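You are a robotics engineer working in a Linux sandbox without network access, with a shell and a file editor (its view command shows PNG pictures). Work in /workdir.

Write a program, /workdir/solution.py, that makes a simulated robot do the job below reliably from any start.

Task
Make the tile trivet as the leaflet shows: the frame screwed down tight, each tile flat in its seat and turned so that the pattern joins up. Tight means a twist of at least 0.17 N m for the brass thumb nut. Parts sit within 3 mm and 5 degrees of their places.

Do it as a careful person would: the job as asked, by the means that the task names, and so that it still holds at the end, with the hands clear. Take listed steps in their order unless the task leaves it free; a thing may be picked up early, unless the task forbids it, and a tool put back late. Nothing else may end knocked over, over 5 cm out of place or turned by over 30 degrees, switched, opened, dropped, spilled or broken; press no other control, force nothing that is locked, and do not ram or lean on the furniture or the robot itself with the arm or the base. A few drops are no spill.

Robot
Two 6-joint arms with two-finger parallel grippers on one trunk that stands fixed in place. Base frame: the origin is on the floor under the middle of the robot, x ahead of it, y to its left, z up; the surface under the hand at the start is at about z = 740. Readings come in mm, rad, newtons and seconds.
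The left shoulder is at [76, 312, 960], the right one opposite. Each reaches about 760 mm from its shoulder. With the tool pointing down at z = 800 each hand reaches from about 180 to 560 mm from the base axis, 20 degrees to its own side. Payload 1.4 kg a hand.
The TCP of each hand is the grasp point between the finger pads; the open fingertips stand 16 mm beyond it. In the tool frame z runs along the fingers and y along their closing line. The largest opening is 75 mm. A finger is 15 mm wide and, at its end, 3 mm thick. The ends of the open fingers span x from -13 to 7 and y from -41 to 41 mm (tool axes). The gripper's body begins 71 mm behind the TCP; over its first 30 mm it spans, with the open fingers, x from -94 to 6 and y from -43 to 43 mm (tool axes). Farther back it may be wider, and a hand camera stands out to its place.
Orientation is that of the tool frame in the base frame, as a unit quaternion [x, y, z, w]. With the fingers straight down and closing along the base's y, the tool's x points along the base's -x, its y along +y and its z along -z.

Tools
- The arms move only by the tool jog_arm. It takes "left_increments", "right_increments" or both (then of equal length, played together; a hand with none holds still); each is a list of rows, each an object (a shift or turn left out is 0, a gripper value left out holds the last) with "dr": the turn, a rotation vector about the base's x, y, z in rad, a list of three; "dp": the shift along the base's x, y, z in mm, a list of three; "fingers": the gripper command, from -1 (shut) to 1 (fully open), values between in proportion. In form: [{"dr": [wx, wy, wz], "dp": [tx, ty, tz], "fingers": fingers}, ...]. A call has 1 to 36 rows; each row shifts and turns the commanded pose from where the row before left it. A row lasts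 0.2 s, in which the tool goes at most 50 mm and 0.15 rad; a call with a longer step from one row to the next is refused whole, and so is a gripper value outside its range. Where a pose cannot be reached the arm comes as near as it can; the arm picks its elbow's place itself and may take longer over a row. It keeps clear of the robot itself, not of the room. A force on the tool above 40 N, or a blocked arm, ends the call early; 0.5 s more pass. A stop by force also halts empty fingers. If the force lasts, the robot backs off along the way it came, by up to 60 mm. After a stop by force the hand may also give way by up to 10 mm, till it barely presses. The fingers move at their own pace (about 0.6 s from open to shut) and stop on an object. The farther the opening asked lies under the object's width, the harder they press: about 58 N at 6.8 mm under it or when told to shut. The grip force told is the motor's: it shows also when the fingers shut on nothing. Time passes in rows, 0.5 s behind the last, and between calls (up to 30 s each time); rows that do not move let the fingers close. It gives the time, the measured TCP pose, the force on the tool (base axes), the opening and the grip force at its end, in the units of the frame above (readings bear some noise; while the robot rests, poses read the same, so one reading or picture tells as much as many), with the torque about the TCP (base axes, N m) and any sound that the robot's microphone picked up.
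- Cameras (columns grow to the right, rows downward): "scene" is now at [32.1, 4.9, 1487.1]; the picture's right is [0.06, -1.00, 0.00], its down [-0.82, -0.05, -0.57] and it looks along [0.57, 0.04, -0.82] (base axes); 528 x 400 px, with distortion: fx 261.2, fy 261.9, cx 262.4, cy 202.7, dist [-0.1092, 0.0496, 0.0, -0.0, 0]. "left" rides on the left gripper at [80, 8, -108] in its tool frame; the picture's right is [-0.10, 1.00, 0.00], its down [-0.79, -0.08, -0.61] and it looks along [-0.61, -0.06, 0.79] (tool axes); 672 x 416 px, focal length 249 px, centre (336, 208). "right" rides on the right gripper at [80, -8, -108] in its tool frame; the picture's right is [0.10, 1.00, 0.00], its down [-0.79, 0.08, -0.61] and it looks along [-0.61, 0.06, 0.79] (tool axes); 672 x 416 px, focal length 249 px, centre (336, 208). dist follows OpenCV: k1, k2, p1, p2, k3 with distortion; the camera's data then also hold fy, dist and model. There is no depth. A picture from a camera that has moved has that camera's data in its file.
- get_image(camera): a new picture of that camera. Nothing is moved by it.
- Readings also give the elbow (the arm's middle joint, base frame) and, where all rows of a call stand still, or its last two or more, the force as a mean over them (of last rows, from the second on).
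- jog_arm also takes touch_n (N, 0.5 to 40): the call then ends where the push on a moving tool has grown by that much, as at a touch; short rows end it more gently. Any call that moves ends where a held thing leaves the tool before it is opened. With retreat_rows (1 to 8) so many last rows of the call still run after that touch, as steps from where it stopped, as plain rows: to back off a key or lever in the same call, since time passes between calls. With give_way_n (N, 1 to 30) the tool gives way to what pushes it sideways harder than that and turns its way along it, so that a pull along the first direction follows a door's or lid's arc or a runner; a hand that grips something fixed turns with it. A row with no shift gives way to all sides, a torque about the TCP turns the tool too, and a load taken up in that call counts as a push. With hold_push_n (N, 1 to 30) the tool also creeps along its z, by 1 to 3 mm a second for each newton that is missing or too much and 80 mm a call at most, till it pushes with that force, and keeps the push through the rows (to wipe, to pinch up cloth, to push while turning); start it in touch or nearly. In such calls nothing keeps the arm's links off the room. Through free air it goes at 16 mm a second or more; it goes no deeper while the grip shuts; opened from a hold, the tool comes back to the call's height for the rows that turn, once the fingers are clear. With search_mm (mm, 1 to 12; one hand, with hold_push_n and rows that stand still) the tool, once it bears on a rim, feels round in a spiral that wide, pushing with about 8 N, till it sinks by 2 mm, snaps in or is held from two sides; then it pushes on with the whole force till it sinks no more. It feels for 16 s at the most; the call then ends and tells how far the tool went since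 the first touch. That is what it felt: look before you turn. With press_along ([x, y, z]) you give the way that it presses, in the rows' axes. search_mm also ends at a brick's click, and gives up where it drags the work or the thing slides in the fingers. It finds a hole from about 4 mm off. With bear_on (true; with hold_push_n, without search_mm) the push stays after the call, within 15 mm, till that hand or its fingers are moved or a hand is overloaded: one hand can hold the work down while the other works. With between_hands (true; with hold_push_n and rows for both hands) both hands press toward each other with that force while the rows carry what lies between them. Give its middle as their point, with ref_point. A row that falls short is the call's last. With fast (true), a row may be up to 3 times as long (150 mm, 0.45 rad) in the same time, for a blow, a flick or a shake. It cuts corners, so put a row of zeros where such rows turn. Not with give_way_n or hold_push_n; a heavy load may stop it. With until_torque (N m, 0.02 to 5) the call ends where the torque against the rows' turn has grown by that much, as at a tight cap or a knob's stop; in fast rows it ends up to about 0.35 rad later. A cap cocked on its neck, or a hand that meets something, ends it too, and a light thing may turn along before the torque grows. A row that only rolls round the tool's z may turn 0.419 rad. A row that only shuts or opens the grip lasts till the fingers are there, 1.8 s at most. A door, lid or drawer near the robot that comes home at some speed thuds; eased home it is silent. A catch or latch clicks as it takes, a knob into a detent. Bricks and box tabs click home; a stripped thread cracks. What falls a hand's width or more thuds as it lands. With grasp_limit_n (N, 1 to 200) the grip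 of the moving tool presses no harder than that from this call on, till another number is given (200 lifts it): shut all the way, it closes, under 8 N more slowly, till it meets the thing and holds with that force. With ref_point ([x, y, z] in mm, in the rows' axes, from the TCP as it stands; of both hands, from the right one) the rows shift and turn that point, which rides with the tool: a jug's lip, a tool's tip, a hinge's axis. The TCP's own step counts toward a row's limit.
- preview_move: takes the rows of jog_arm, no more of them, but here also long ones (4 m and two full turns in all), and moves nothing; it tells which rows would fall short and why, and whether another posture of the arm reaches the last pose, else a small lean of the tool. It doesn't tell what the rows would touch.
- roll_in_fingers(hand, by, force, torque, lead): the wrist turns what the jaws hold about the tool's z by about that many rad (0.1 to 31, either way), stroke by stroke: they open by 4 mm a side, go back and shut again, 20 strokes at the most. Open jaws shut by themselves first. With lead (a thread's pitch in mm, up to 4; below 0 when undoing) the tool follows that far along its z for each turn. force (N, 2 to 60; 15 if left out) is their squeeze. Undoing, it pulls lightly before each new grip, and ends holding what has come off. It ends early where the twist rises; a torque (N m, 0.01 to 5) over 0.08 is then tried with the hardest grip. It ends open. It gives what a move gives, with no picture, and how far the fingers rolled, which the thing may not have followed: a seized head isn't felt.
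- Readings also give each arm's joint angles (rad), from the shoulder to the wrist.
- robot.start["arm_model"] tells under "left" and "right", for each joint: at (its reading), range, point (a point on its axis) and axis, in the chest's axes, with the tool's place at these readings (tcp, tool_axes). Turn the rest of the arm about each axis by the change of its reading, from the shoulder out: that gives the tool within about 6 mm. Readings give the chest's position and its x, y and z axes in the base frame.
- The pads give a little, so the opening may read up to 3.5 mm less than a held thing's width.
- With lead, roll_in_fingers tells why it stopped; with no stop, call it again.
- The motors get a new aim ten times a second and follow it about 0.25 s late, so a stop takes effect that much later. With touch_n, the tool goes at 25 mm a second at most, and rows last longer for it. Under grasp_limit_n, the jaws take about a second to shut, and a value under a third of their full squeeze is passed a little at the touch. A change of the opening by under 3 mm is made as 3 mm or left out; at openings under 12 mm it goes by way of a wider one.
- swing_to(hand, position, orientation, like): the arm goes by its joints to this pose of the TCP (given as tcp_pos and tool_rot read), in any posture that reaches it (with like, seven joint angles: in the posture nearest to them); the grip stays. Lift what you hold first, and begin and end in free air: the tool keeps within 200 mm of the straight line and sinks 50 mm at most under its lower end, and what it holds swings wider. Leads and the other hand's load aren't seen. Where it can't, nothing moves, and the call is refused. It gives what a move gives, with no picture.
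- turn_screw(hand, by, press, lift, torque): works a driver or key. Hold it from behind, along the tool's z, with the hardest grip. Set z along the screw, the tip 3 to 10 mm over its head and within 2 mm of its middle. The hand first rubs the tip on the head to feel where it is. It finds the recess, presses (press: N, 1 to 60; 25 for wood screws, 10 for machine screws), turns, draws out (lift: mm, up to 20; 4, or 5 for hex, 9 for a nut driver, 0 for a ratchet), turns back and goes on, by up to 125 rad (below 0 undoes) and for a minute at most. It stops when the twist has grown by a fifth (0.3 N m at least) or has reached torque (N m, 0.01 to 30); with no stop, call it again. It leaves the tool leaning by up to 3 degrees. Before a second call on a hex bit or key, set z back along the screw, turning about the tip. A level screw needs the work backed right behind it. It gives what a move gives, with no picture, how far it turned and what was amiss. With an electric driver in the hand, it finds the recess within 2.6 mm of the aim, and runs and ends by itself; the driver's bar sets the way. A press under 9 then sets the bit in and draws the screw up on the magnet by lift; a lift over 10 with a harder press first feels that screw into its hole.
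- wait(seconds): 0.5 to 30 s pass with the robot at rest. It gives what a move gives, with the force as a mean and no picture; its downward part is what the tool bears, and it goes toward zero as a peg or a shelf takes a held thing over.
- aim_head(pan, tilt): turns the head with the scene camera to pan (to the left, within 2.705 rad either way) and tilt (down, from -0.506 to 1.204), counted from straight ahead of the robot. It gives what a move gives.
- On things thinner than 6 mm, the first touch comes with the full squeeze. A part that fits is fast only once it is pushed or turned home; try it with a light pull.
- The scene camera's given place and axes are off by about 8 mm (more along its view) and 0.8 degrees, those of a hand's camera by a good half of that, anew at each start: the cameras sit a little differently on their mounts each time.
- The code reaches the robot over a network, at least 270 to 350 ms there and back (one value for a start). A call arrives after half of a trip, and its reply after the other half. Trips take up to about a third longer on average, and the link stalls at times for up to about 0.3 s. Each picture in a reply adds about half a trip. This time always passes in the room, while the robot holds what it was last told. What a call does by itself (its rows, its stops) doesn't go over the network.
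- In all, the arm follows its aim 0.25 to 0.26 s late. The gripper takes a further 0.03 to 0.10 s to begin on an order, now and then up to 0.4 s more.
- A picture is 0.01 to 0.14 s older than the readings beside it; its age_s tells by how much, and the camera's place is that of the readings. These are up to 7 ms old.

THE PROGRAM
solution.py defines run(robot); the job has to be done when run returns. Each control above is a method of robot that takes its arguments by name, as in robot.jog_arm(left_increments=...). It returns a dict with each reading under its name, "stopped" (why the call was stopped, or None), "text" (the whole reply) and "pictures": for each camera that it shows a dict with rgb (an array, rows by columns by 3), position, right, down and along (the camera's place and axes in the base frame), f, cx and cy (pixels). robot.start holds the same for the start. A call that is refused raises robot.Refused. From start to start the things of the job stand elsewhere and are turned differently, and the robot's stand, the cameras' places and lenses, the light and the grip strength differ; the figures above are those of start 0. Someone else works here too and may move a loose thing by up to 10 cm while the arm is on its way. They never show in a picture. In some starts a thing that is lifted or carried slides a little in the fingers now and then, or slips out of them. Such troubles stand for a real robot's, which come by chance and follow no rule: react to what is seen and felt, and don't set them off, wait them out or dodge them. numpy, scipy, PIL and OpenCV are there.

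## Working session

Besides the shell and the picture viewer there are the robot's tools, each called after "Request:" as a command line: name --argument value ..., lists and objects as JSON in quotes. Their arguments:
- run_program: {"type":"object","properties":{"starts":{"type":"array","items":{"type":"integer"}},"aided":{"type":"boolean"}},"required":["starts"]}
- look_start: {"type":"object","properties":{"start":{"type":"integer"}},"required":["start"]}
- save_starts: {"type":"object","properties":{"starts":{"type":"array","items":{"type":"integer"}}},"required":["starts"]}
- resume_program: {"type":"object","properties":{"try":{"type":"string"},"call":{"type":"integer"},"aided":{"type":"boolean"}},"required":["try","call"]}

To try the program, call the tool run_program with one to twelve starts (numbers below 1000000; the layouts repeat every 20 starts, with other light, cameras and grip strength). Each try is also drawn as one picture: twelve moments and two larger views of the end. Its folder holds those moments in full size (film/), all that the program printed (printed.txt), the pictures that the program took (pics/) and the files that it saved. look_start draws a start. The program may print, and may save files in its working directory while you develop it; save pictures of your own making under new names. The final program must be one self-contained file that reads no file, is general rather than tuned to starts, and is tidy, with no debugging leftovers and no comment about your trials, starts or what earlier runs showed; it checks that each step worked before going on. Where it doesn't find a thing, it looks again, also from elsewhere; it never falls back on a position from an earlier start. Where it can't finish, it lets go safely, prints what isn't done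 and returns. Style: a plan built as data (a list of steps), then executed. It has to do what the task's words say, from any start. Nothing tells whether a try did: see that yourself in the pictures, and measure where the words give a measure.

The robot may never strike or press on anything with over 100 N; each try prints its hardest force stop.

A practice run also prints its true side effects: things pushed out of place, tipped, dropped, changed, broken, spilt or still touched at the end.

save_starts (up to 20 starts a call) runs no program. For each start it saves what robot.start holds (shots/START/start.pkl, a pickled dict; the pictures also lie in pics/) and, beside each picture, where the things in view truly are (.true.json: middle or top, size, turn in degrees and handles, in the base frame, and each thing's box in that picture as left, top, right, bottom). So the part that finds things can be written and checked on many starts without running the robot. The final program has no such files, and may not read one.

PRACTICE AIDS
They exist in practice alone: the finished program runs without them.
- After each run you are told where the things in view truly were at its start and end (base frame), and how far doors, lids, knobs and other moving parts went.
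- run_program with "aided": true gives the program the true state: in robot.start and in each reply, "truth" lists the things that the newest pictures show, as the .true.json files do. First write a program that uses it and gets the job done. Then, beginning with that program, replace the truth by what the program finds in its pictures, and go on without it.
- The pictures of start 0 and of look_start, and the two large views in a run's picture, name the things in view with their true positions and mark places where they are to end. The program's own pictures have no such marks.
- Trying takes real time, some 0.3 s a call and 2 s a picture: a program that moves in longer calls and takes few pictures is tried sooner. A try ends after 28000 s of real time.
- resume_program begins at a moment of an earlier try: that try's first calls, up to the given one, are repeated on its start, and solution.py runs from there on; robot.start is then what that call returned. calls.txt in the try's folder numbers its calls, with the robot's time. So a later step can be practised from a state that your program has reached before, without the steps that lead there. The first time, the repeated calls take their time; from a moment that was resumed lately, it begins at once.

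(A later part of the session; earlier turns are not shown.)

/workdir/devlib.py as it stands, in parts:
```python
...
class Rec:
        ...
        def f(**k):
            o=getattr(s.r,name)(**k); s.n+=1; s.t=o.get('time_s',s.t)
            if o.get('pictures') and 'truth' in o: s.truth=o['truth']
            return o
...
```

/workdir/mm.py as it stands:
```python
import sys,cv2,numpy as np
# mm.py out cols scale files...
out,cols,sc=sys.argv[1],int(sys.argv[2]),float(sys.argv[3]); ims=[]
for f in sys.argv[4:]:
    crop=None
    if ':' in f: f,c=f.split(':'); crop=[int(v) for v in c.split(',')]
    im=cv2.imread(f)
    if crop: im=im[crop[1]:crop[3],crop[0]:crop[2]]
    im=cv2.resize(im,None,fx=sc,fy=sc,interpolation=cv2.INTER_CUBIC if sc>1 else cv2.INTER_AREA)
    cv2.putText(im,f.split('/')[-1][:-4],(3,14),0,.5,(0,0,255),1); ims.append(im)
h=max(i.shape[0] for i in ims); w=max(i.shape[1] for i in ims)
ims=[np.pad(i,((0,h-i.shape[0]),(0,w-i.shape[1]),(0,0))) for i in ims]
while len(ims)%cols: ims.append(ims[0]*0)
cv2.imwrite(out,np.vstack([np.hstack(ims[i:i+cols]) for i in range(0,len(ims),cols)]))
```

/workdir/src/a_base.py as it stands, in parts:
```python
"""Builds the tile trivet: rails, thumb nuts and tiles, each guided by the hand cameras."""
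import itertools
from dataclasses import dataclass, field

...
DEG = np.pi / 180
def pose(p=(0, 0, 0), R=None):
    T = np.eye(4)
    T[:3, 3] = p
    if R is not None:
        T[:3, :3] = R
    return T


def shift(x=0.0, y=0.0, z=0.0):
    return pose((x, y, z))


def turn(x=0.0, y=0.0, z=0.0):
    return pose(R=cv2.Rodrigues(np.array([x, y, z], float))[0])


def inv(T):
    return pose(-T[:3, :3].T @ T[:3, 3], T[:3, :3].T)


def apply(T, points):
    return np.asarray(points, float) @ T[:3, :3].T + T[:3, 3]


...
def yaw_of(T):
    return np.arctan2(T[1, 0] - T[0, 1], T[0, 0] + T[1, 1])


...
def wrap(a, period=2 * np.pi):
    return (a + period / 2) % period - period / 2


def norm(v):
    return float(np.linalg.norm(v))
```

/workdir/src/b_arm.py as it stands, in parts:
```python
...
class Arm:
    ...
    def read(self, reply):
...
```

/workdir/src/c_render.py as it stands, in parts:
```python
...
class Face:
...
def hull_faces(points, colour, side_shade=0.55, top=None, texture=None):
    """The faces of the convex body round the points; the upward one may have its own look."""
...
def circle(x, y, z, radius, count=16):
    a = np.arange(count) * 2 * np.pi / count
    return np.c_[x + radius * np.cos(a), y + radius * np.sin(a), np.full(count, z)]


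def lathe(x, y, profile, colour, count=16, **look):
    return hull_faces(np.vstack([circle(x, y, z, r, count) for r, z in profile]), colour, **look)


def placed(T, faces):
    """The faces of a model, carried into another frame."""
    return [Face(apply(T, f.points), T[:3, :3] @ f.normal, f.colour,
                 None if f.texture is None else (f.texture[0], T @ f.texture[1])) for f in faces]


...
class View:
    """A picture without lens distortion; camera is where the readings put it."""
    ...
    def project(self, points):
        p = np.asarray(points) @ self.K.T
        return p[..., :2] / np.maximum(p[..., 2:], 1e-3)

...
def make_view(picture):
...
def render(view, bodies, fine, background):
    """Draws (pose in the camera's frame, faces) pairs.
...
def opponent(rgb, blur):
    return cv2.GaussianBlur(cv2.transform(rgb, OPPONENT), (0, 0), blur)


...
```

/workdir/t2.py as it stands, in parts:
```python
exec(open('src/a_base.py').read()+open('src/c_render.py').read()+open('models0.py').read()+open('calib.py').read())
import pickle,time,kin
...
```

View /workdir/v/a.png

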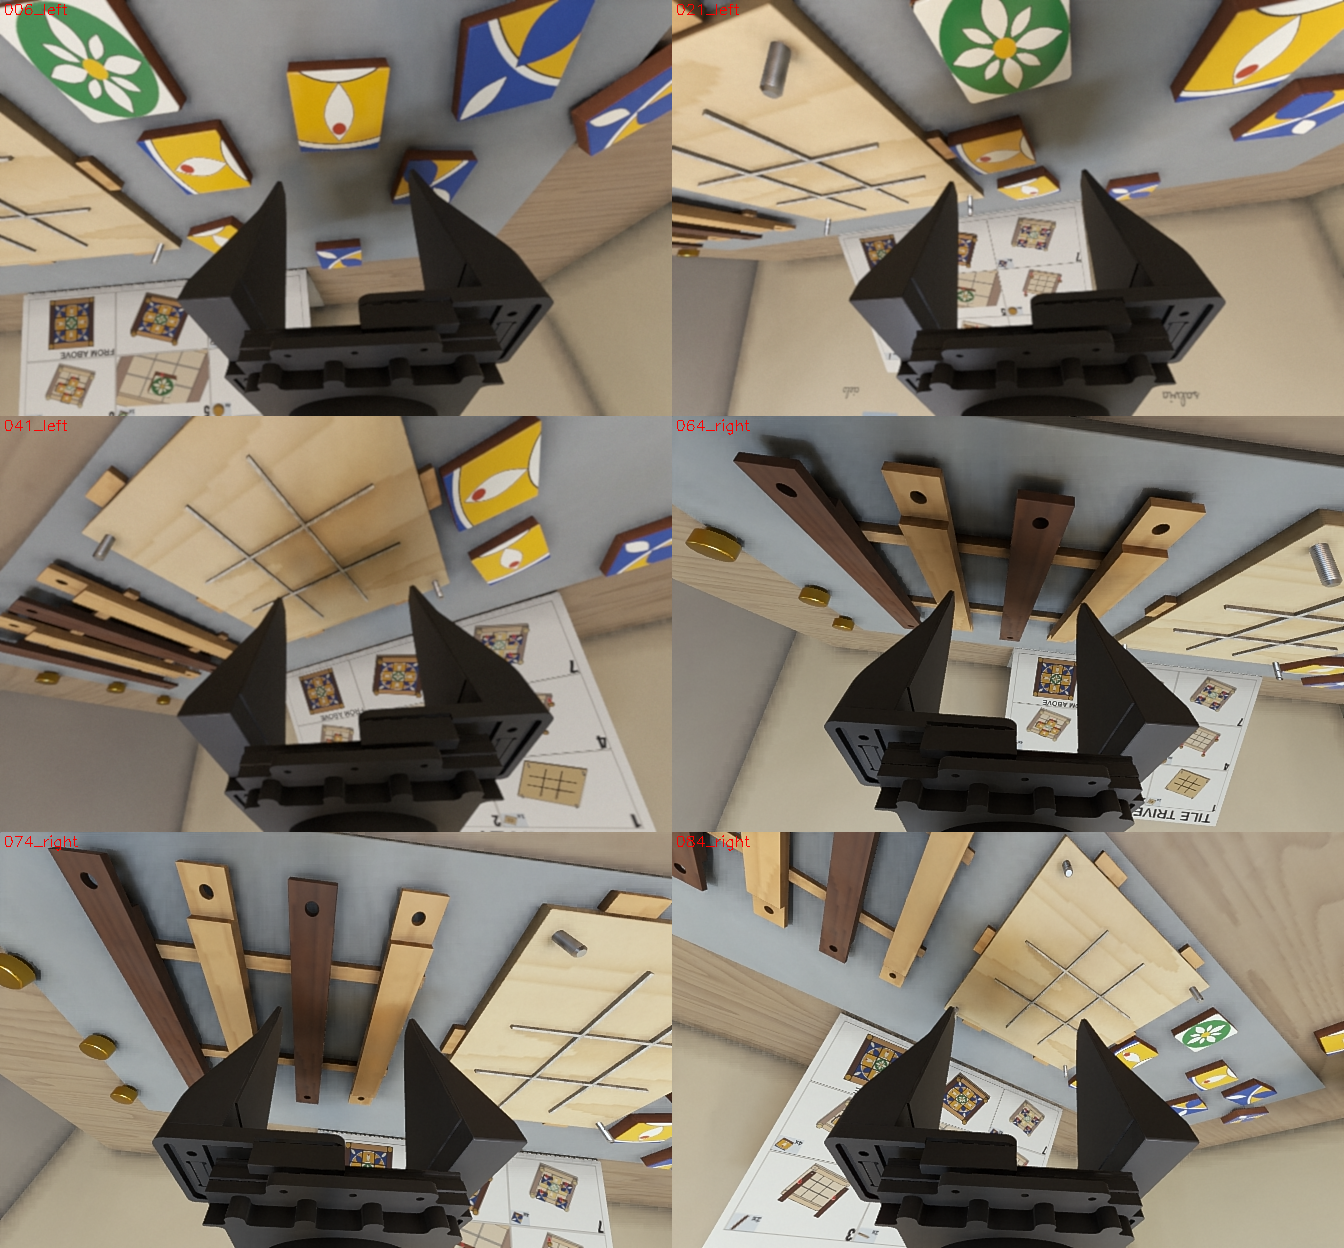

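```bash
cd /workdir; cat > hdr.py <<'E'
import glob as _g
for _f in sorted(_g.glob('/workdir/src/*.py')): exec(compile(open(_f).read(),_f,'exec'))
import pickle,json,sys
np.set_printoptions(precision=2,suppress=True,linewidth=170)
E
python3 - <<'E'
exec(open('hdr.py').read())
G=pickle.load(open('cal1.pkl','rb'))[0]
print({k:round(float(v),2) for k,v in G.items()})
print(pickle.load(open('calF.pkl','rb'))[0] if isinstance(pickle.load(open('calF.pkl','rb')),tuple) else pickle.load(open('calF.pkl','rb')))
s=pickle.load(open('shots/0/start.pkl','rb'))
print(s.keys()); print(s['text'][:1500])
E
cat calib.py; cat shots/0/pics/000_scene.true.json | head -c 1500; ls shots/0/pics
```

```text
{'half': 103.0, 'thick': 9.1, 'pitch': 53.16, 'ribw': 1.77, 'ribh': 2.8, 'ribl': 71.48, 'stud': 90.94, 'studr': 2.9, 'studh': 21.03, 'studc': 1.5, 'jx': 9.49, 'jw': 13.99, 'jy': 60.01, 'jh': 5.93, 'jx2': 9.59, 'jw2': 14.04, 'rl': 103.0, 'rw': 12.0, 'rh': 11.0, 'lap': 78.0, 'laph': 5.5, 'hole': 91.0, 'holer': 3.3, 'nr': 12.0, 'nh': 16.0, 'nc': 4.0, 'ncr': 10.0, 'nb': 1.0, 'th': 12.0, 'c0': 52.0, 'r1': 34.0, 'r2': 71.0, 'r3': 75.0, 'ea': -18.0, 'eb': 17.5, 'ew': 7.5, 'ed': 8.5, 'edr': 3.7, 'ca': 34.0, 'cb': 75.0, 'cw': 12.0, 'cc': 82.0, 'cd': 108.0, 'cx': 5.5, 'lp': 1.0, 'mg': 24.8, 'ma': 4.0, 'mb': 22.5, 'mw': 4.0, 'mc': 5.5, 'md': 17.5, 'mx': 2.6, 'my': 4.5, 'mch': 2.0, 'size': 25.0, 'msize': 25.0}
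{'t0': 1.92, 't1': 7.36, 't2': 25.76, 'i1': 0.73, 'i2': 2.85, 'x1': -31.53, 'x2': -69.35, 'n1': 6, 'n2': 6, 'z1': -12.91, 'x0': -5, 'b1': 3, 'b2': 10}
dict_keys(['stopped', 'text', 'time_s', 'left_tcp_pos', 'left_tool_rot', 'left_contact_force', 'left_wrist_torque', 'left_opening', 'left_finger_force', 'left_joint angles', 'left_elbow', 'right_tcp_pos', 'right_tool_rot', 'right_contact_force', 'right_wrist_torque', 'right_opening', 'right_finger_force', 'right_joint angles', 'right_elbow', 'chest position', 'chest axes', 'head pan, tilt', 'pictures', 'arm_model'])
time_s: 0.0
left_tcp_pos: [249.3, 478.6, 991.3]
left_tool_rot: [-0.008, 1.0, -0.003, -0.004]
left_contact_force: [0.0, -0.5, -0.5]
left_wrist_torque: [0.0, 0.01, -0.01]
left_opening: 75.0
left_finger_force: 0.0
left_joint angles: [-0.654, 0.094, 0.0, 1.684, 1.374, 1.573, -0.639]
left_elbow: [96.0, 326.9, 1222.9]
right_tcp_pos: [272.4, -439.8, 959.4]
right_tool_rot: [0.006, 1.0, 0.013, -0.015]
right_contact_force: [0.0, -0.3, 0.6]
right_wrist_torque: [-0.01, 0.03, 0.0]
right_opening: 75.0
right_finger_force: 0.0
right_joint angles: [-0.504, 0.115, 0.0, 1.791, 1.274, 1.562, -0.492]
right_elbow: [104.1, -323.9, 1222.2]
chest position: [-0.1, -0.0, 960.0]
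chest axes: [[1.0, 0.0, 0.0], [0.0, 1.0, 0.0], [0.0, 0.0, 1.0]]
head pan, tilt: [0.063, 0.958]
def calibrate(G,name,items,params,iters=4,step=.4,others=None,minagree=.6,prior=None,mk=None):
    """items: list of [view,T]"""
    mk=mk or (lambda g:model(g,name))
    for it in range(iters):
        M=mk(G); Ms=[mk(dict(G,**{p:G[p]+step*(.2 if p=='lp' else 1)})) for p in params]
        n=len(params); A=np.eye(n)*2.; b=np.zeros(n); ag=[]
        for item in items:
            v,T=item[:2]; pr=prior if prior is not None else loose_prior(10,3)
            f=fit(v,T,M,pr,passes=((1,4),(1,3)),expected=item[2] if len(item)>2 else None); item[1]=T=f.T
            if f.agree<minagree: continue
            ag.append(f.agree)
            part=v.crop(*extent(v,T,M,12)); e=find_edges(part,T,M,(),4,3,MAT,2)
            d0=opponent(render(part,[(T,M)],3,MAT)[0],.9)
            D=[]
            for Mp in Ms:
                s,sc=match_profiles(d0,opponent(render(part,[(T,Mp)],3,MAT)[0],.9),e.pixels,e.normals,3)
                k=np.argmax(sc*np.exp(-s**2/8),1); D.append(s[np.arange(len(s)),k]/(step))
            w=e.scores**4*np.exp(-e.shifts**2/(2*(2 if it<2 else 1)**2)); k=w.argmax(1); r=e.shifts[np.arange(len(k)),k]; w=w.max(1)
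            J=np.c_[edge_jacobian(part,e.points,e.normals,T[:3,3]),np.array(D).T]
            H=(J.T*w)@J; g=J.T@(w*r); H[:6,:6]+=pr
            S=H[6:,:6]@np.linalg.inv(H[:6,:6]); A+=H[6:,6:]-S@H[:6,6:]; b+=g[6:]-S@g[:6]
        d=np.clip(np.linalg.solve(A,b),-1.5,1.5)
        for p,x in zip(params,d): G[p]=round(float(G[p]+x*(.2 if p=='lp' else 1)),2)
    print(name,len(ag),'agree %.3f'%np.mean(ag),{p:G[p] for p in params}); print('   last step',dict(zip(params,d.round(2).tolist())))
{"time_s": 0.0, "things": [{"name": "light frame rail", "centre": [533.0, -143.0, 760.0], "size": [206.0, 24.0, 11.0], "yaw": 0.0, "tilt": 0, "foot_top_z": [755.0, 766.0], "box": [308, 179, 318, 231]}, {"name": "light frame rail", "centre": [533.0, -255.0, 760.0], "size": [206.0, 24.0, 11.0], "yaw": 0.0, "tilt": 0, "foot_top_z": [755.0, 766.0], "box": [338, 181, 353, 233]}, {"name": "dark frame rail", "centre": [533.0, -199.0, 760.0], "size": [206.0, 24.0, 11.0], "yaw": 0.0, "tilt": 0, "foot_top_z": [755.0, 766.0], "box": [324, 179, 336, 231]}, {"name": "dark frame rail", "centre": [533.0, -311.0, 760.0], "size": [206.0, 24.0, 11.0], "yaw": 0.0, "tilt": 0, "foot_top_z": [755.0, 766.0], "box": [354, 181, 371, 233]}, {"name": "middle tile", "centre": [466.0, 195.0, 754.0], "size": [50.0, 50.0, 12.0], "yaw": 91.0, "tilt": 0, "foot_top_z": [748.0, 760.0], "box": [201, 208, 219, 224]}, {"name": "edge tile", "centre": [364.0, 341.0, 746.0], "size": [50.0, 50.0, 12.0], "yaw": -4.0, "tilt": 0, "foot_top_z": [740.0, 752.0], "box": [149, 234, 170, 251]}, {"name": "edge tile", "centre": [505.0, 303.0, 754.0], "size": [50.0, 50.0, 12.0], "yaw": -94.0, "tilt": 0, "foot_top_z": [748.0, 760.0], "box": [171, 197, 191, 212]}, {"name": "edge tile", "centre": [530.0, 208.0, 754.0], "size": [50.0, 50.0, 12.0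], "yaw": -178.0, "tilt": 0, "foot_top_z": [748.0, 760.0], "box": [201, 192, 218, 207]}, {"name": "edge tile", "centre": [631.0, 179.0, 754.0], "size": [50.0, 50.0, 12.0], "yaw": -75.0, "tilt000_left.json
000_left.png
000_left.true.json
000_right.json
000_right.png
000_right.true.json
000_scene.json
000_scene.png
000_scene.true.json
```

```bash
cd /workdir; P=runs/005_start20/pics; python3 mm.py v/a.png 2 1.0 $P/059_right.png $P/069_right.png $P/079_right.png $P/089_right.png;  python3 mm.py v/b.png 3 6.0 $P/064_right.png:5,95,80,160 $P/074_right.png:65,185,130,245 $P/064_right.png:110,150,175,210
```

```text
(no output)
```

View /workdir/v/a.png

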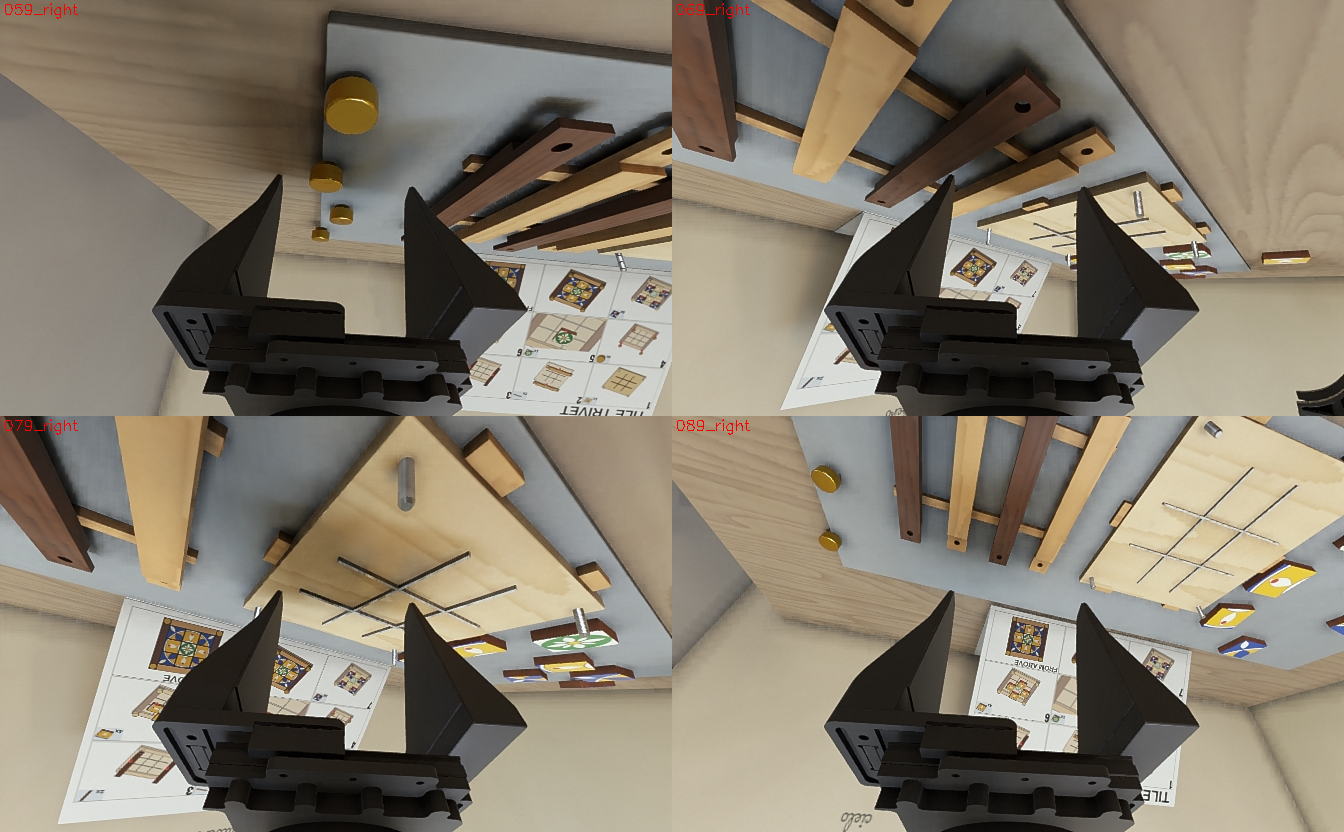

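```bash
cd /workdir; cat > src/d_models.py <<'E'

# ---------------------------------------------------------------- what the things look like (mm)

MAT, PLYWOOD, RIB, STEEL = (150, 155, 165), (222, 200, 150), (200, 195, 190), (150, 148, 150)
PINE, WALNUT, BRASS, RUBBER = (215, 170, 110), (100, 62, 52), (165, 120, 25), (35, 32, 32)
WHITE, YELLOW, BLUE = (230, 230, 228), (225, 185, 35), (45, 70, 160)
GREEN, RED, CLAY = (65, 135, 80), (185, 65, 45), (135, 65, 40)

TABLE_Z, MAT_Z, BOARD_Z = 740.0, 748.0, 757.0
BOARD_HALF, PITCH, RIB_HEIGHT = 103.0, 53.2, 2.8
STUD, STUD_HEIGHT = 91.0, 21.0
SIGNS = list(itertools.product((-1, 1), repeat=2))


def board_faces():
    """The base in its jig, with the origin in the middle of its top."""
    half, low = BOARD_HALF, MAT_Z - BOARD_Z
    faces = box((-half, half), (-half, half), (low, 0), PLYWOOD, side_shade=0.5)
    for s in (-1, 1):
        across, along = (s * PITCH / 2 - 0.9, s * PITCH / 2 + 0.9), (-71.5, 71.5)
        faces += box(across, along, (0, RIB_HEIGHT), RIB, side_shade=0.4)
        faces += box(along, across, (0, RIB_HEIGHT), RIB, side_shade=0.4)
        faces += box((-14, 14), (s * half, s * (half + 9.5)), (low, low + 6), PINE)
    for a, b in SIGNS:
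        faces += lathe(a * STUD, b * STUD, [(2.9, 0), (2.9, STUD_HEIGHT - 1.5), (2.1, STUD_HEIGHT)], STEEL, 12, side_shade=0.8)
        faces += box((a * half, a * (half + 9.5)), (b * 46, b * 74), (low, low + 6), PINE)
    return faces


def rail_faces(colour, lap):
    faces = box((-78.2, 78.2), (-12, 12), (-5.5, 5.5), colour)
    for s in (-1, 1):
        faces += box((s * 78.2, s * BOARD_HALF), (-12, 12), lap, colour)
        faces.append(Face(circle(s * STUD, 0, lap[1] + 0.05, 3.55), np.array([0, 0, 1.0]), np.float32(colour) * 0.3))
    return faces


def nut_faces():
    head = lathe(0, 0, [(12, -4), (12, 7), (11, 8)], BRASS, 24, side_shade=0.65)
    return head + lathe(0, 0, [(10, -8), (10, -4)], BRASS, side_shade=0.3)


def tile_glaze(name, per_mm=8):
    """A tile's pattern as a bitmap, and where that lies. Outward is +x, for a corner tile +x +y."""
    image = np.zeros((52 * per_mm, 52 * per_mm, 3), np.uint8)

    def fill(outline, colour, drawn_round):
        points = [np.int32(np.rint(((outline[:, :2] + 26) * per_mm - 0.5) * 16))]
        cv2.fillPoly(image, points, colour, cv2.LINE_AA, 4)
        if drawn_round:
            cv2.polylines(image, points, True, (90, 80, 60), 1, cv2.LINE_AA, 4)

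    def disc(centre, radius, colour, drawn_round=False):
        fill(circle(*centre, 0, radius, 180), colour, drawn_round)

    def leaf(centre, angle, first, last, width, colour):
        t = np.linspace(0, 1, 40)
        half = np.c_[first + (last - first) * t, width * np.sin(np.pi * t), 0 * t]
        fill(apply(shift(*centre) @ turn(z=angle), np.r_[half, half[::-1] * [1, -1, 1]]), colour, True)

    if name == "middle tile":
        image[:] = WHITE
        disc((0, 0), 24.6, GREEN)
        for quarter in np.arange(4) * np.pi / 2:
            leaf((0, 0), quarter, 3.5, 22.1, 4.2, WHITE)
            leaf((0, 0), quarter + np.pi / 4, 5, 17.7, 2.55, WHITE)
        disc((0, 0), 4.5, YELLOW)
    else:
        hub = (-52, -52 if name == "corner tile" else 0)
        image[:] = BLUE
        for radius, colour in ((74.9, WHITE), (71.3, YELLOW), (32.7, WHITE)):
            disc(hub, radius, colour, radius < 74)
        if name == "edge tile":
            leaf((0, 0), 0, -18.8, 17.1, 8.2, WHITE)
            disc((8.5, 0), 3.9, RED)
        else:
            leaf(hub, np.pi / 4, 36.7, 73.1, 12, BLUE)
            leaf(hub, np.pi / 4, 78.2, 107.2, 5.8, WHITE)
    return image, shift(0.5 / per_mm - 26, 0.5 / per_mm - 26, 6) @ np.diag([1 / per_mm, 1 / per_mm, 1, 1])


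def tile_faces(name):
    cut = 1.5 if name == "middle tile" else 0
    corners = {(a * x, b * y, z) for a, b in SIGNS for x, y in ((25, 25 - cut), (25 - cut, 25)) for z in (-6, 6)}
    return hull_faces(sorted(corners), CLAY, texture=tile_glaze(name))


def finger_points(opening):
    """For each finger the corners of its lower and of its upper half, in the tool's frame."""
    sections = [(16, -5, 0, 1.92, 1.92), (-12.9, -31.5, 0.73, 3, 7.36), (-57, -69.4, 2.85, 10, 25.76)]
    rings = [np.array([[far, inner, z], [far, thin, z], [6, thick, z], [6, inner, z]]) for z, far, inner, thin, thick in sections]
    return [(np.r_[a, b] + [0, opening / 2, 0]) * [1, s, 1] for s in (-1, 1) for a, b in zip(rings, rings[1:])]


def finger_faces(opening):
    return [face for points in finger_points(opening) for face in hull_faces(points, RUBBER, side_shade=1)]


@dataclass(eq=False)
class Kind:
    """A kind of part, with the origin in its middle; it looks the same when turned by period."""
    name: str
    size: tuple
    period: float
    faces: list
    count: int


LIGHT_RAIL = Kind("light rail", (206, 24, 11), np.pi, rail_faces(PINE, (-5.5, 0)), 2)
DARK_RAIL = Kind("dark rail", (206, 24, 11), np.pi, rail_faces(WALNUT, (0, 5.5)), 2)
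NUT = Kind("thumb nut", (24, 24, 16), 15 * DEG, nut_faces(), 4)
MIDDLE_TILE = Kind("middle tile", (50, 50, 12), np.pi / 2, tile_faces("middle tile"), 1)
EDGE_TILE = Kind("edge tile", (50, 50, 12), 2 * np.pi, tile_faces("edge tile"), 4)
CORNER_TILE = Kind("corner tile", (50, 50, 12), 2 * np.pi, tile_faces("corner tile"), 4)
RAILS, TILES = (LIGHT_RAIL, DARK_RAIL), (MIDDLE_TILE, EDGE_TILE, CORNER_TILE)
BOARD_FACES = board_faces()
E
cat > t.py <<'E'
exec(open('hdr.py').read())
ims=[]
for s in (1,4,7,9,11,12,14,17):
    st=pickle.load(open(f'shots/{s}/start.pkl','rb')); v=make_view(st['pictures']['scene'])
    # top view on z=758
    xs=np.arange(780,200,-2.); ys=np.arange(650,-680,-2.)
    P=np.stack(np.broadcast_arrays(xs[:,None],ys[None],758.),-1)
    uv=v.project(apply(inv(v.camera),P)).astype(np.float32)
    ims.append(cv2.remap(v.rgb,uv,None,cv2.INTER_CUBIC).clip(0,255).astype(np.uint8)[...,::-1])
cv2.imwrite('v/a.png',np.vstack([np.hstack(ims[i:i+2]) for i in range(0,8,2)]))
E
python3 t.py
```

```text
(no output)
```

View /workdir/v/a.png

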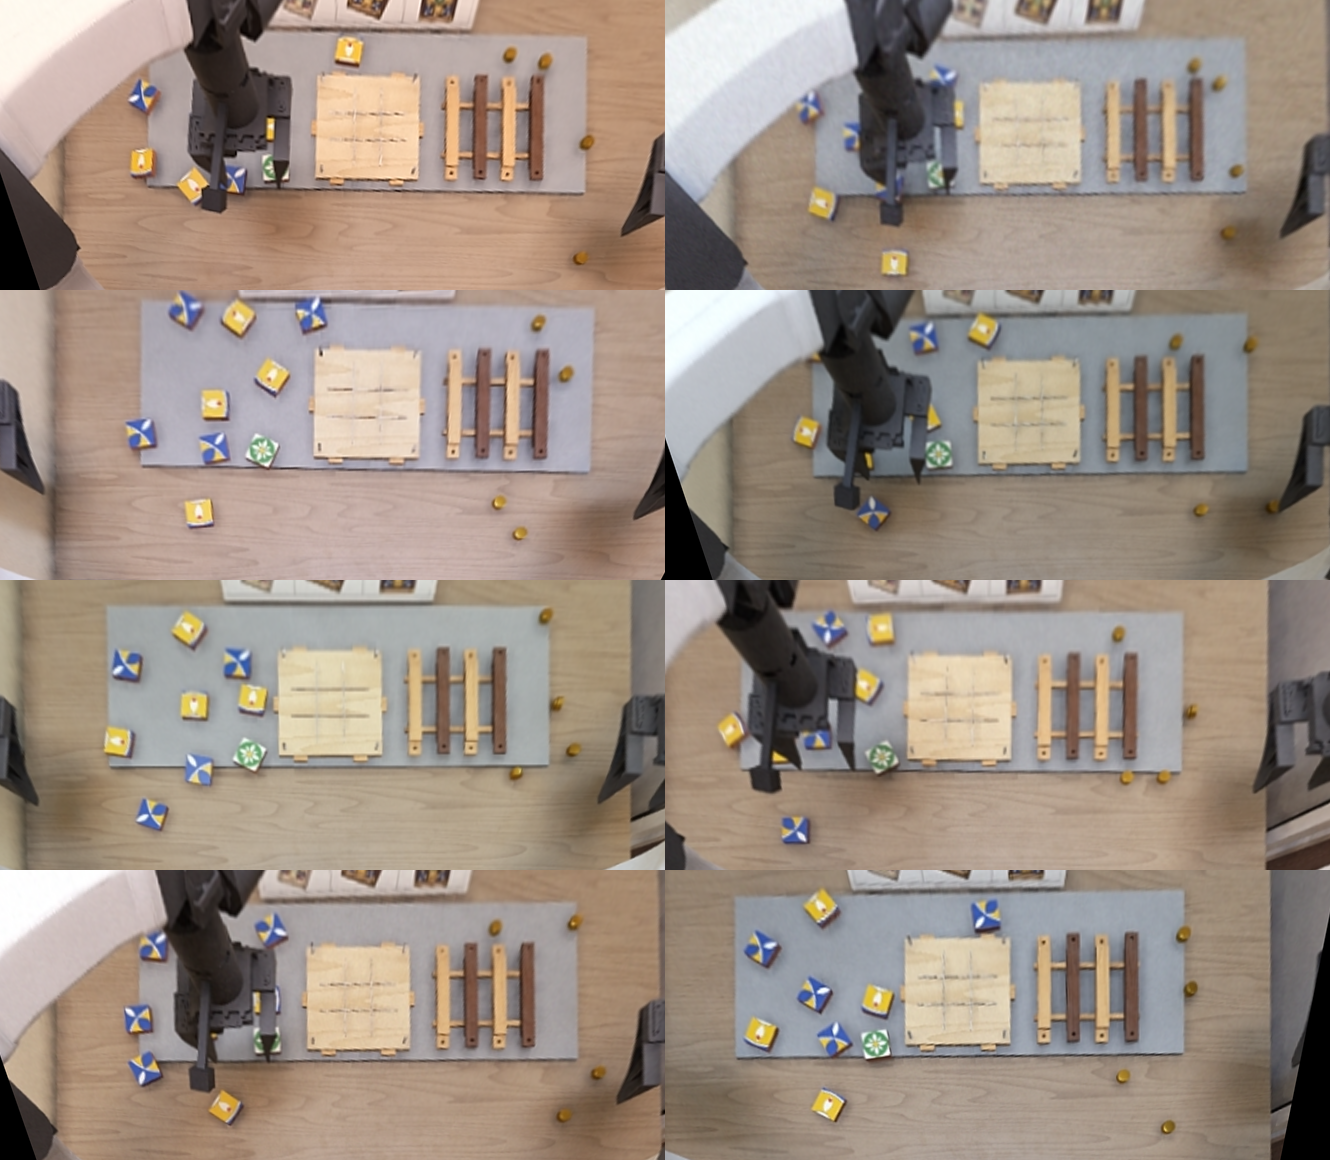

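```bash
cd /workdir; cat > src/e_spot.py <<'E'

# ---------------------------------------------------------------- finding things anywhere in a picture

SURROUND = (160, 150, 140)  # between the mat's grey and the table's wood


def tones(rgb, blur):
    return opponent(np.log(rgb + 25), blur) * np.float32([0.7, 1, 1.5])


def from_above(view, camera, z, low, high, step):
    """The picture laid out on the level z: x runs down the rows, y along the columns."""
    x, y = (np.arange(a, b, step) for a, b in zip(low, high))
    points = apply(inv(camera), np.stack(np.broadcast_arrays(x[:, None], y, z), -1))
    pixels = view.project(points).astype(np.float32)
    clear = cv2.remap(view.clear.astype(np.uint8), pixels, None, cv2.INTER_NEAREST) * (points[..., 2] > 20)
    return cv2.remap(view.rgb, pixels, None, cv2.INTER_LINEAR), clear > 0


def template(faces, T, step, border=6):
    """A model as seen from straight above, and the mask of it with a border round it."""
    reach = int(max(norm(p[:2]) for f in placed(T, faces) for p in f.points) / step + border / step) + 1
    height, size = 5000.0, 2 * reach + 1
    K = np.array([[height / step, 0, reach], [0, height / step, reach], [0, 0, 1]])
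    camera = pose((0, 0, height), [[0, 1, 0], [1, 0, 0], [0, 0, -1]])
    drawn, _, owner = render(View(None, K, camera, np.ones((size, size), bool)), [(inv(camera) @ T, faces)], 3, SURROUND)
    outside = cv2.distanceTransform((owner[1::3, 1::3] < 0).astype(np.uint8), cv2.DIST_L2, 3)
    return drawn, (outside * step <= border).astype(np.float32)


def spot(view, camera, faces, z, low, high, turns, step=2.0, count=6, apart=30.0):
    """The likeliest places of a model whose top is near the level z, as (score, pose) pairs."""
    rgb, clear = from_above(view, camera, z, low, high, step)
    seen = tones(rgb, 0.7)
    channels = [np.ascontiguousarray(seen[..., c]) for c in range(3)]
    squares, hidden = (seen ** 2).sum(2), 1 - clear.astype(np.float32)
    best, best_turn = np.zeros(clear.shape, np.float32), np.zeros(clear.shape, int)

    def total(image, kernel):
        return cv2.filter2D(image, -1, kernel, borderType=cv2.BORDER_REPLICATE)

    for index, T in enumerate(turns):
        drawn, mask = template(faces, T, step)
        model, area = tones(drawn, 1.1), mask.sum()
        model = (model - (model * mask[..., None]).sum((0, 1)) / area) * mask[..., None]
        own = (model ** 2).sum()
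        dot = sum(total(channels[c], np.ascontiguousarray(model[..., c])) for c in range(3))
        power = total(squares, mask) - sum(total(channel, mask) ** 2 for channel in channels) / area
        score = dot / np.sqrt(own * (np.maximum(power, 0) + 0.15 * own)) * (1 - total(hidden, mask) / area)
        best_turn[score > best] = index
        best = np.maximum(best, score)
    found = []
    for _ in range(count):
        row, col = np.unravel_index(best.argmax(), best.shape)
        T = turns[best_turn[row, col]]
        top = max(p[2] for f in placed(T, faces) for p in f.points)
        found.append((float(best[row, col]), shift(low[0] + row * step, low[1] + col * step, z - top) @ T))
        cv2.circle(best, (int(col), int(row)), int(apart / step), 0.0, -1)
    return found


def turns_of(kind):
    step = 4 * DEG if kind in RAILS else 15 * DEG
    return [turn(z=a) for a in np.arange(0, kind.period - 1e-6, step)]
E
cat > t.py <<'E'
exec(open('hdr.py').read())
import time
K={'light frame rail':LIGHT_RAIL,'dark frame rail':DARK_RAIL,'middle tile':MIDDLE_TILE,'edge tile':EDGE_TILE,'corner tile':CORNER_TILE,'brass thumb nut':NUT}
for s in range(0,20):
    st=pickle.load(open(f'shots/{s}/start.pkl','rb')); v=make_view(st['pictures']['scene'])
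    th=json.load(open(f'shots/{s}/pics/000_scene.true.json'))['things']
    t0=time.time()
    b=spot(v,v.camera,BOARD_FACES,757,(300,-400),(800,400),[turn(z=a*DEG) for a in range(-20,21,4)],4.,2,100)
    o=f'{s} B {b[0][0]:.2f}/{b[1][0]:.2f} {b[0][1][:2,3]} {yaw_of(b[0][1])/DEG:.0f}'
    for n,k in K.items():
        c=spot(v,v.camera,k.faces,764 if k in RAILS or k is NUT else 758,(200,-680),(780,650),turns_of(k),3. if k in RAILS else 2.,k.count+2)
        o+=' |'+k.name[:2]
        for sc,T in c:
            d=[(norm(T[:2,3]-t['centre'][:2]),t) for t in th if t['name']==n]; d,t=min(d,key=lambda a:a[0]) if d else (99,None)
            if d<35:
                e=wrap(yaw_of(T)-(t['yaw']+(90 if k is EDGE_TILE else 0))*DEG,k.period)/DEG
                o+=f' {sc*100:.0f}'+(f'!{e:.0f}' if abs(e)>15 else '')
            else: o+=f' ({sc*100:.0f})'
    print(o,'%.1fs'%(time.time()-t0))
E
python3 t.py
```

```text
0 B 0.72/0.41 [552.  36.] 0 |li 70 61 (51) 50 |da 70 68 (56) (55) |mi 67 (17) (17) |ed 75 72 70 66 (41) (40) |co 67 63 63 63 (50) (48) |th 75 75 73 (69) (59) (57) 8.5s
1 B 0.76/0.28 [528. -84.] 0 |li 65 53 (46) 44 |da 67 65 (56) (55) |mi 25 (18) (18) |ed 67 64 58 (39) 36!-177 34!170 |co 64 43 (40) (39) (39) (38) |th 74 (74) 73 73 (57) (54) 8.1s
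2 B 0.82/0.36 [528.  40.] 0 |li 71 66 (51) 50 |da 75 74 (58) (56) |mi 59 (16) (16) |ed 66 64 64 60 (39) (38) |co 65 60 56 48 (42) (41) |th 74 73 71 (68) (57) (54) 8.2s
3 B 0.83/0.28 [508. -80.] 0 |li 69 60 (50) 46 |da 72 71 (52) (52) |mi 62 (19) (17) |ed 75 74 72 69 (46) (44) |co 71 69 63 62 (50) (49) |th (71) 70 (70) (70) (62) (61) 8.1s
4 B 0.83/0.35 [516. -80.] 0 |li 65 54 (47) 46 |da 71 71 58 (55) |mi 24 (17) (16) |ed 68 60 (35) (29) 29!-177 28 |co 45 (42) (42) (42) (37) (31) |th 67 64 (60) 60 (53) (52) 8.1s
5 B 0.78/0.42 [548. -72.] 0 |li 64 50 45 (43) |da 68 67 (62) (61) |mi 63 (17) (17) |ed 69 66 63 53 (39) (38) |co 65 64 62 58 (45) (44) |th 68 (68) 67 65 (58) (54) 7.7s
6 B 0.67/0.40 [540.  24.] 0 |li 71 61 (51) 50 |da 70 70 (58) (52) |mi 24 (18) (16) |ed 72 66 60 43 (41) 36 |co 66 (50) (46) (42) (39) (39) |th 73 69 68 (65) (57) (54) 7.7s
7 B 0.64/0.41 [552. -84.] 0 |li 57 43 (43) 42 |da (59) 59 (59) 55 |mi 62 (21) (19) |ed 65 62 61 58 (42) (39) |co 67 66 (63) 61 (44) (44) |th 73 69 67 (66) (53) (52) 8.1s
8 B 0.81/0.28 [528.  20.] 0 |li 75 67 54 (53) |da 72 71 (54) (53) |mi 68 (18) (18) |ed 76 75 74 68 (42) (40) |co 68 63 61 54 (51) (48) |th 78 78 77 (72) (58) (58) 7.9s
9 B 0.83/0.41 [540. -76.] 0 |li 71 59 51 (50) |da 71 68 (52) (51) |mi 55 (19) (19) |ed 67 63 (43) (39) (38) (35) |co 66 66 (50) (45) (42) (40) |th 72 71 (68) (67) 65 (62) 8.0s
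10 B 0.78/0.42 [552. -28.] 0 |li 58 (44) 43 (35) |da (66) (64) (63) (63) |mi 61 (19) (17) |ed 71 71 67 66 (42) (39) |co 66 65 59 54 (46) (45) |th 69 69 (69) 66 (60) (58) 7.9s
11 B 0.76/0.35 [536.  -8.] 0 |li 72 58 (52) (49) |da 69 68 (56) (55) |mi 63 (20) (17) |ed 70 70 69 68 (44) (41) |co 73 67 64 56 (47) (45) |th 73 71 (70) 68 (55) (54) 7.9s
12 B 0.72/0.28 [528.  60.] 0 |li 75 67 54 (51) |da 73 72 (61) (60) |mi 56 (17) (16) |ed 62 61 58 (44) (34) (32) |co 70 57 (44) 41 (41) (37) |th 74 73 73 (67) (55) (54) 7.8s
13 B 0.81/0.27 [516.  72.] 0 |li 70 63 52 (51) |da 74 71 (55) (53) |mi 63 (19) (18) |ed 68 65 64 64 (38) (36) |co 66 62 57 53 (47) (42) |th 75 75 (72) 71 (55) (54) 8.0s
14 B 0.78/0.30 [528. -68.] 0 |li 67 57 (47) 45 |da 67 (67) 67 (67) |mi 22 (20) (19) |ed 73 (44) (42) (39) (36) (35) |co 69 68 66 58 (51) (40) |th 73 72 71 (68) (55) (55) 7.9s
15 B 0.73/0.25 [528.  68.] 0 |li 72 64 (53) 52 |da 74 71 (56) (55) |mi 48 (20) (19) |ed 74 71 (40) (40) (39) 39!-175 |co 66 64 64 (50) (50) (48) |th 76 72 (70) 67 (59) (56) 8.1s
16 B 0.53/0.41 [556.  76.] 0 |li 73 63 (53) 52 |da 74 73 57 55 |mi 46 (20) (19) |ed 70 46 (41) (38) (36) (36) |co 67 62 61 58 (42) (41) |th 76 75 (73) 69 (56) (55) 7.9s
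17 B 0.71/0.40 [540.  64.] 0 |li 73 64 (53) 52 |da 68 67 (56) (55) |mi 65 (19) (19) |ed 79 76 76 75 (44) (41) |co 73 73 72 65 (52) (52) |th 75 73 72 (68) (61) (61) 7.9s
18 B 0.78/0.27 [524.   4.] 0 |li 73 58 (51) 51 |da 71 71 (53) (53) |mi 39 (21) (19) |ed 66 66 40!174 (39) (36) 33!175 |co 64 61 (47) (46) (43) (43) |th 69 67 67 (66) (53) (53) 8.1s
19 B 0.80/0.27 [528.  32.] 0 |li 72 62 (52) 50 |da 73 72 (59) (58) |mi 60 (19) (18) |ed 72 69 63 60 (41) (37) |co 69 62 58 55 (46) (45) |th 73 (71) 68 64 (58) (57) 7.7s
```

```bash
cd /workdir; python3 - <<'E'
s=open('src/a_base.py').read()
s=s.replace("import itertools\n","import functools\nimport itertools\n")
open('src/a_base.py','w').write(s)
s=open('src/d_models.py').read()
s=s.replace('''BOARD_FACES = board_faces()
''','''BOARD = Kind("base", (206, 206, 0), 0, board_faces(), 1)
''')
open('src/d_models.py','w').write(s)
E
cat > src/e_spot.py <<'E'

# ---------------------------------------------------------------- finding things anywhere in a picture

SURROUND = (160, 150, 140)  # between the mat's grey and the table's wood


def tones(rgb, blur):
    return opponent(np.log(rgb + 25), blur) * np.float32([0.7, 1, 1.5])


def from_above(view, camera, z, low, high, step):
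    """The picture laid out on the level z: x runs down the rows, y along the columns."""
    x, y = (np.arange(a, b, step) for a, b in zip(low, high))
    points = apply(inv(camera), np.stack(np.broadcast_arrays(x[:, None], y, z), -1))
    pixels = view.project(points).astype(np.float32)
    clear = cv2.remap(view.clear.astype(np.uint8), pixels, None, cv2.INTER_NEAREST) * (points[..., 2] > 20)
    return cv2.remap(view.rgb, pixels, None, cv2.INTER_LINEAR), clear > 0


@functools.cache
def templates(kind, step, border=6.0):
    """A thing from straight above at many turns: turn, tones, its own mask and that with a border."""
    reach = int((np.hypot(*kind.size[:2]) / 2 + 2 * border) / step)
    height, size = 5000.0, 2 * reach + 1
    K = np.array([[height / step, 0, reach], [0, height / step, reach], [0, 0, 1]])
    camera = pose((0, 0, height), [[0, 1, 0], [1, 0, 0], [0, 0, -1]])
    view = View(None, K, camera, np.ones((size, size), bool))
    angles = np.arange(0, kind.period - 1e-6, (4 if kind in RAILS else 15) * DEG)
    made = []
    for angle in np.arange(-20, 21, 4) * DEG if kind is BOARD else angles:
        drawn, _, owner = render(view, [(inv(camera) @ turn(z=angle), kind.faces)], 3, SURROUND)
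        outside = cv2.distanceTransform((owner[1::3, 1::3] < 0).astype(np.uint8), cv2.DIST_L2, 3) * step
        made.append((angle, tones(drawn, 1.1), np.float32(outside == 0), np.float32(outside <= border)))
    return made


def spot(view, camera, kind, z, low, high, count):
    """The likeliest places of a thing whose top is near the level z, as (score, pose) pairs."""
    step = 4.0 if kind is BOARD else 3.0 if kind in RAILS else 2.0
    rgb, clear = from_above(view, camera, z, low, high, step)
    seen = tones(rgb, 0.7)
    channels = cv2.split(seen)
    squares, hidden = (seen ** 2).sum(2), 1 - clear.astype(np.float32)
    best, best_angle = np.zeros((2,) + clear.shape, np.float32)

    def total(image, kernel):
        return cv2.filter2D(image, -1, kernel, borderType=cv2.BORDER_REPLICATE)

    for angle, model, body, mask in templates(kind, step):
        area = mask.sum()
        pattern = (model - (model * mask[..., None]).sum((0, 1)) / area) * mask[..., None]
        own = (pattern ** 2).sum()
        dot = sum(total(a, b) for a, b in zip(channels, cv2.split(pattern)))
        power = total(squares, mask) - (total(seen, mask) ** 2).sum(2) / area
        hue = (total(seen, body) - (model * body[..., None]).sum((0, 1))) / body.sum()
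        score = dot / np.sqrt(own * (np.maximum(power, 0) + 0.15 * own))
        score *= np.exp(-((hue / np.float32([0.8, 0.4, 0.4])) ** 2).sum(2)) * (1 - total(hidden, mask) / area)
        best_angle[score > best] = angle
        best = np.maximum(best, score)
    found = []
    for _ in range(count):
        row, col = np.unravel_index(best.argmax(), best.shape)
        T = shift(low[0] + row * step, low[1] + col * step, z - kind.size[2] / 2) @ turn(z=best_angle[row, col])
        found.append((float(best[row, col]), T))
        cv2.circle(best, (int(col), int(row)), int(0.9 * kind.size[1] / step), 0.0, -1)
    return found
E
cat > t.py <<'E'
exec(open('hdr.py').read())
import time
K={'light frame rail':LIGHT_RAIL,'dark frame rail':DARK_RAIL,'middle tile':MIDDLE_TILE,'edge tile':EDGE_TILE,'corner tile':CORNER_TILE,'brass thumb nut':NUT}
for s in range(0,20):
    st=pickle.load(open(f'shots/{s}/start.pkl','rb')); v=make_view(st['pictures']['scene'])
    th=json.load(open(f'shots/{s}/pics/000_scene.true.json'))['things']
    t0=time.time()
    b=spot(v,v.camera,BOARD,757,(300,-400),(800,400),2)
    yb=max(t['centre'][1] for t in th if 'light' in t['name'])+168
    C=shift(533-b[0][1][0,3],yb-b[0][1][1,3])@v.camera
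    o=f'{s} B {b[0][0]:.2f}/{b[1][0]:.2f}'
    for n,k in K.items():
        c=spot(v,C,k,764 if k in RAILS or k is NUT else 758,(200,-680),(760,650),k.count+2)
        o+=' |'+k.name[:2]
        for sc,T in c:
            d=[(norm((T[:2,3]-t['centre'][:2])*([.2,1] if k in RAILS else 1)),t) for t in th if t['name']==n]; d,t=min(d,key=lambda a:a[0]) if d else (99,None)
            if d<25:
                e=wrap(yaw_of(T)-(t['yaw']+(90 if k is EDGE_TILE else 0))*DEG,k.period)/DEG
                o+=f' {sc*100:.0f}'+(f'!{e:.0f}' if abs(e)>15 else '')
            else: o+=f' ({sc*100:.0f})'
    print(o,'%.1fs'%(time.time()-t0))
E
python3 t.py
```

```text
0 B 0.71/0.38 |li 71 61 56 54 |da 68 68 53 52 |mi 61 (9) (8) |ed 62 57 56 55 (14) (12) |co 64 60 58 56 (22) (22) |th 57 55 (51) 50 (47) (45) 10.2s
1 B 0.73/0.25 |li 63 52 48 47 |da 65 64 49 48 |mi 15 (8) (7) |ed 52 45 36 (12) (12) 8!-17 |co 52 35 (17) (15) (15) (14) |th 60 55 50 (48) (48) (36) 10.6s
2 B 0.79/0.32 |li 69 64 53 53 |da 73 72 58 54 |mi 53 (8) (8) |ed 47 42 39 38 (9) (9) |co 58 54 51 43 (18) (17) |th 48 45 (41) (39) (36) (35) 11.1s
3 B 0.81/0.20 |li 67 59 51 50 |da 71 69 54 53 |mi 51 (8) (7) |ed 61 56 54 51 (9) (8) |co 64 60 55 53 (18) (18) |th (59) (56) (48) (47) (46) (46) 10.3s
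4 B 0.76/0.24 |li 57 48 44 43 |da 66 64 54 48 |mi 16 (9) (8) |ed 43 31 (8) (5) (5) (5) |co 37 28 24 22 (19) (18) |th (38) 33 (26) (20) (19) 15 10.6s
5 B 0.77/0.39 |li 63 50 48 47 |da 67 66 54 51 |mi 56 (8) (8) |ed 54 46 43 35 (12) (12) |co 59 58 57 48 (19) (19) |th 48 46 (43) (37) (35) (34) 10.8s
6 B 0.65/0.34 |li 70 60 55 53 |da 68 68 56 55 |mi 15 (8) (8) |ed 57 56 45 21 (10) (9) |co 61 (23) (18) (17) (17) (16) |th (52) 51 (48) (47) (47) 43 10.2s
7 B 0.57/0.34 |li 50 41 39 39 |da 55 52 46 46 |mi 54 (10) (9) |ed 37 35 32 30 (7) (7) |co 63 61 58 58 (21) (20) |th 40 39 39 (26) (23) (23) 10.6s
8 B 0.77/0.24 |li 73 63 55 54 |da 70 68 54 53 |mi 58 (9) (9) |ed 55 54 52 49 (9) (8) |co 65 59 58 48 (21) (20) |th 55 50 (49) (48) (44) (43) 11.0s
9 B 0.80/0.35 |li 68 58 51 50 |da 66 63 47 47 |mi 52 (13) (10) |ed 47 45 (10) (9) (9) (7) |co 64 57 (24) (22) (22) (22) |th (59) (54) 49 (45) (45) (40) 11.0s
10 B 0.76/0.37 |li 55 44 44 37 |da (49) (48) (48) (47) |mi 54 (8) (8) |ed 56 53 53 49 (10) (9) |co 62 62 56 50 (20) (19) |th (54) (52) (49) 47 (46) 45 10.7s
11 B 0.72/0.32 |li 69 57 54 50 |da 66 64 48 48 |mi 58 (10) (9) |ed 52 47 45 44 (13) (11) |co 69 66 61 50 (22) (21) |th 55 54 (47) 44 (39) (38) 10.3s
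12 B 0.69/0.23 |li 71 64 54 51 |da 70 67 52 51 |mi 46 (10) (9) |ed 41 40 36 (10) (10) (9) |co 67 55 37 (18) (18) (17) |th 51 51 (37) (33) (32) (31) 10.4s
13 B 0.75/0.21 |li 63 58 49 48 |da 68 67 51 49 |mi 56 (10) (10) |ed 45 42 38 37 (9) (9) |co 64 61 54 51 (22) (21) |th 53 45 (35) (33) 33 (30) 10.3s
14 B 0.75/0.22 |li 65 55 50 47 |da 66 64 (50) (49) |mi 14 (8) (8) |ed 59 (12) (11) (10) (7) (7) |co 65 63 63 52 (19) (17) |th 58 54 (47) (46) (44) 40 10.7s
15 B 0.71/0.18 |li 71 63 56 53 |da 73 68 56 54 |mi 40 (9) (8) |ed 62 59 15 (9) (9) (7) |co 61 61 60 (20) (20) (16) |th 56 (53) (52) (49) (48) 47 10.2s
16 B 0.52/0.39 |li 71 64 56 56 |da 70 70 56 56 |mi 39 (10) (9) |ed 55 26 (12) (11) 11!22 (8) |co 61 57 56 52 (19) (19) |th 62 56 48 (43) (41) (37) 10.5s
17 B 0.67/0.34 |li 70 60 56 52 |da 65 64 55 53 |mi 58 (10) (10) |ed 66 65 63 59 (12) (10) |co 71 71 70 64 (24) (23) |th 59 56 (53) (52) (52) 50 10.5s
18 B 0.75/0.21 |li 69 56 52 50 |da 67 66 51 50 |mi 32 (11) (11) |ed 56 49 (11) (10) (8) (8) |co 60 58 23!-109 (20) (20) (17) |th 49 (44) (41) 40 (39) (36) 10.4s
19 B 0.79/0.25 |li 69 63 56 54 |da 72 72 56 55 |mi 54 (8) (8) |ed 61 52 48 45 (11) (10) |co 61 58 52 51 (18) (18) |th (51) 49 (47) 44 (43) (40) 10.4s
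```

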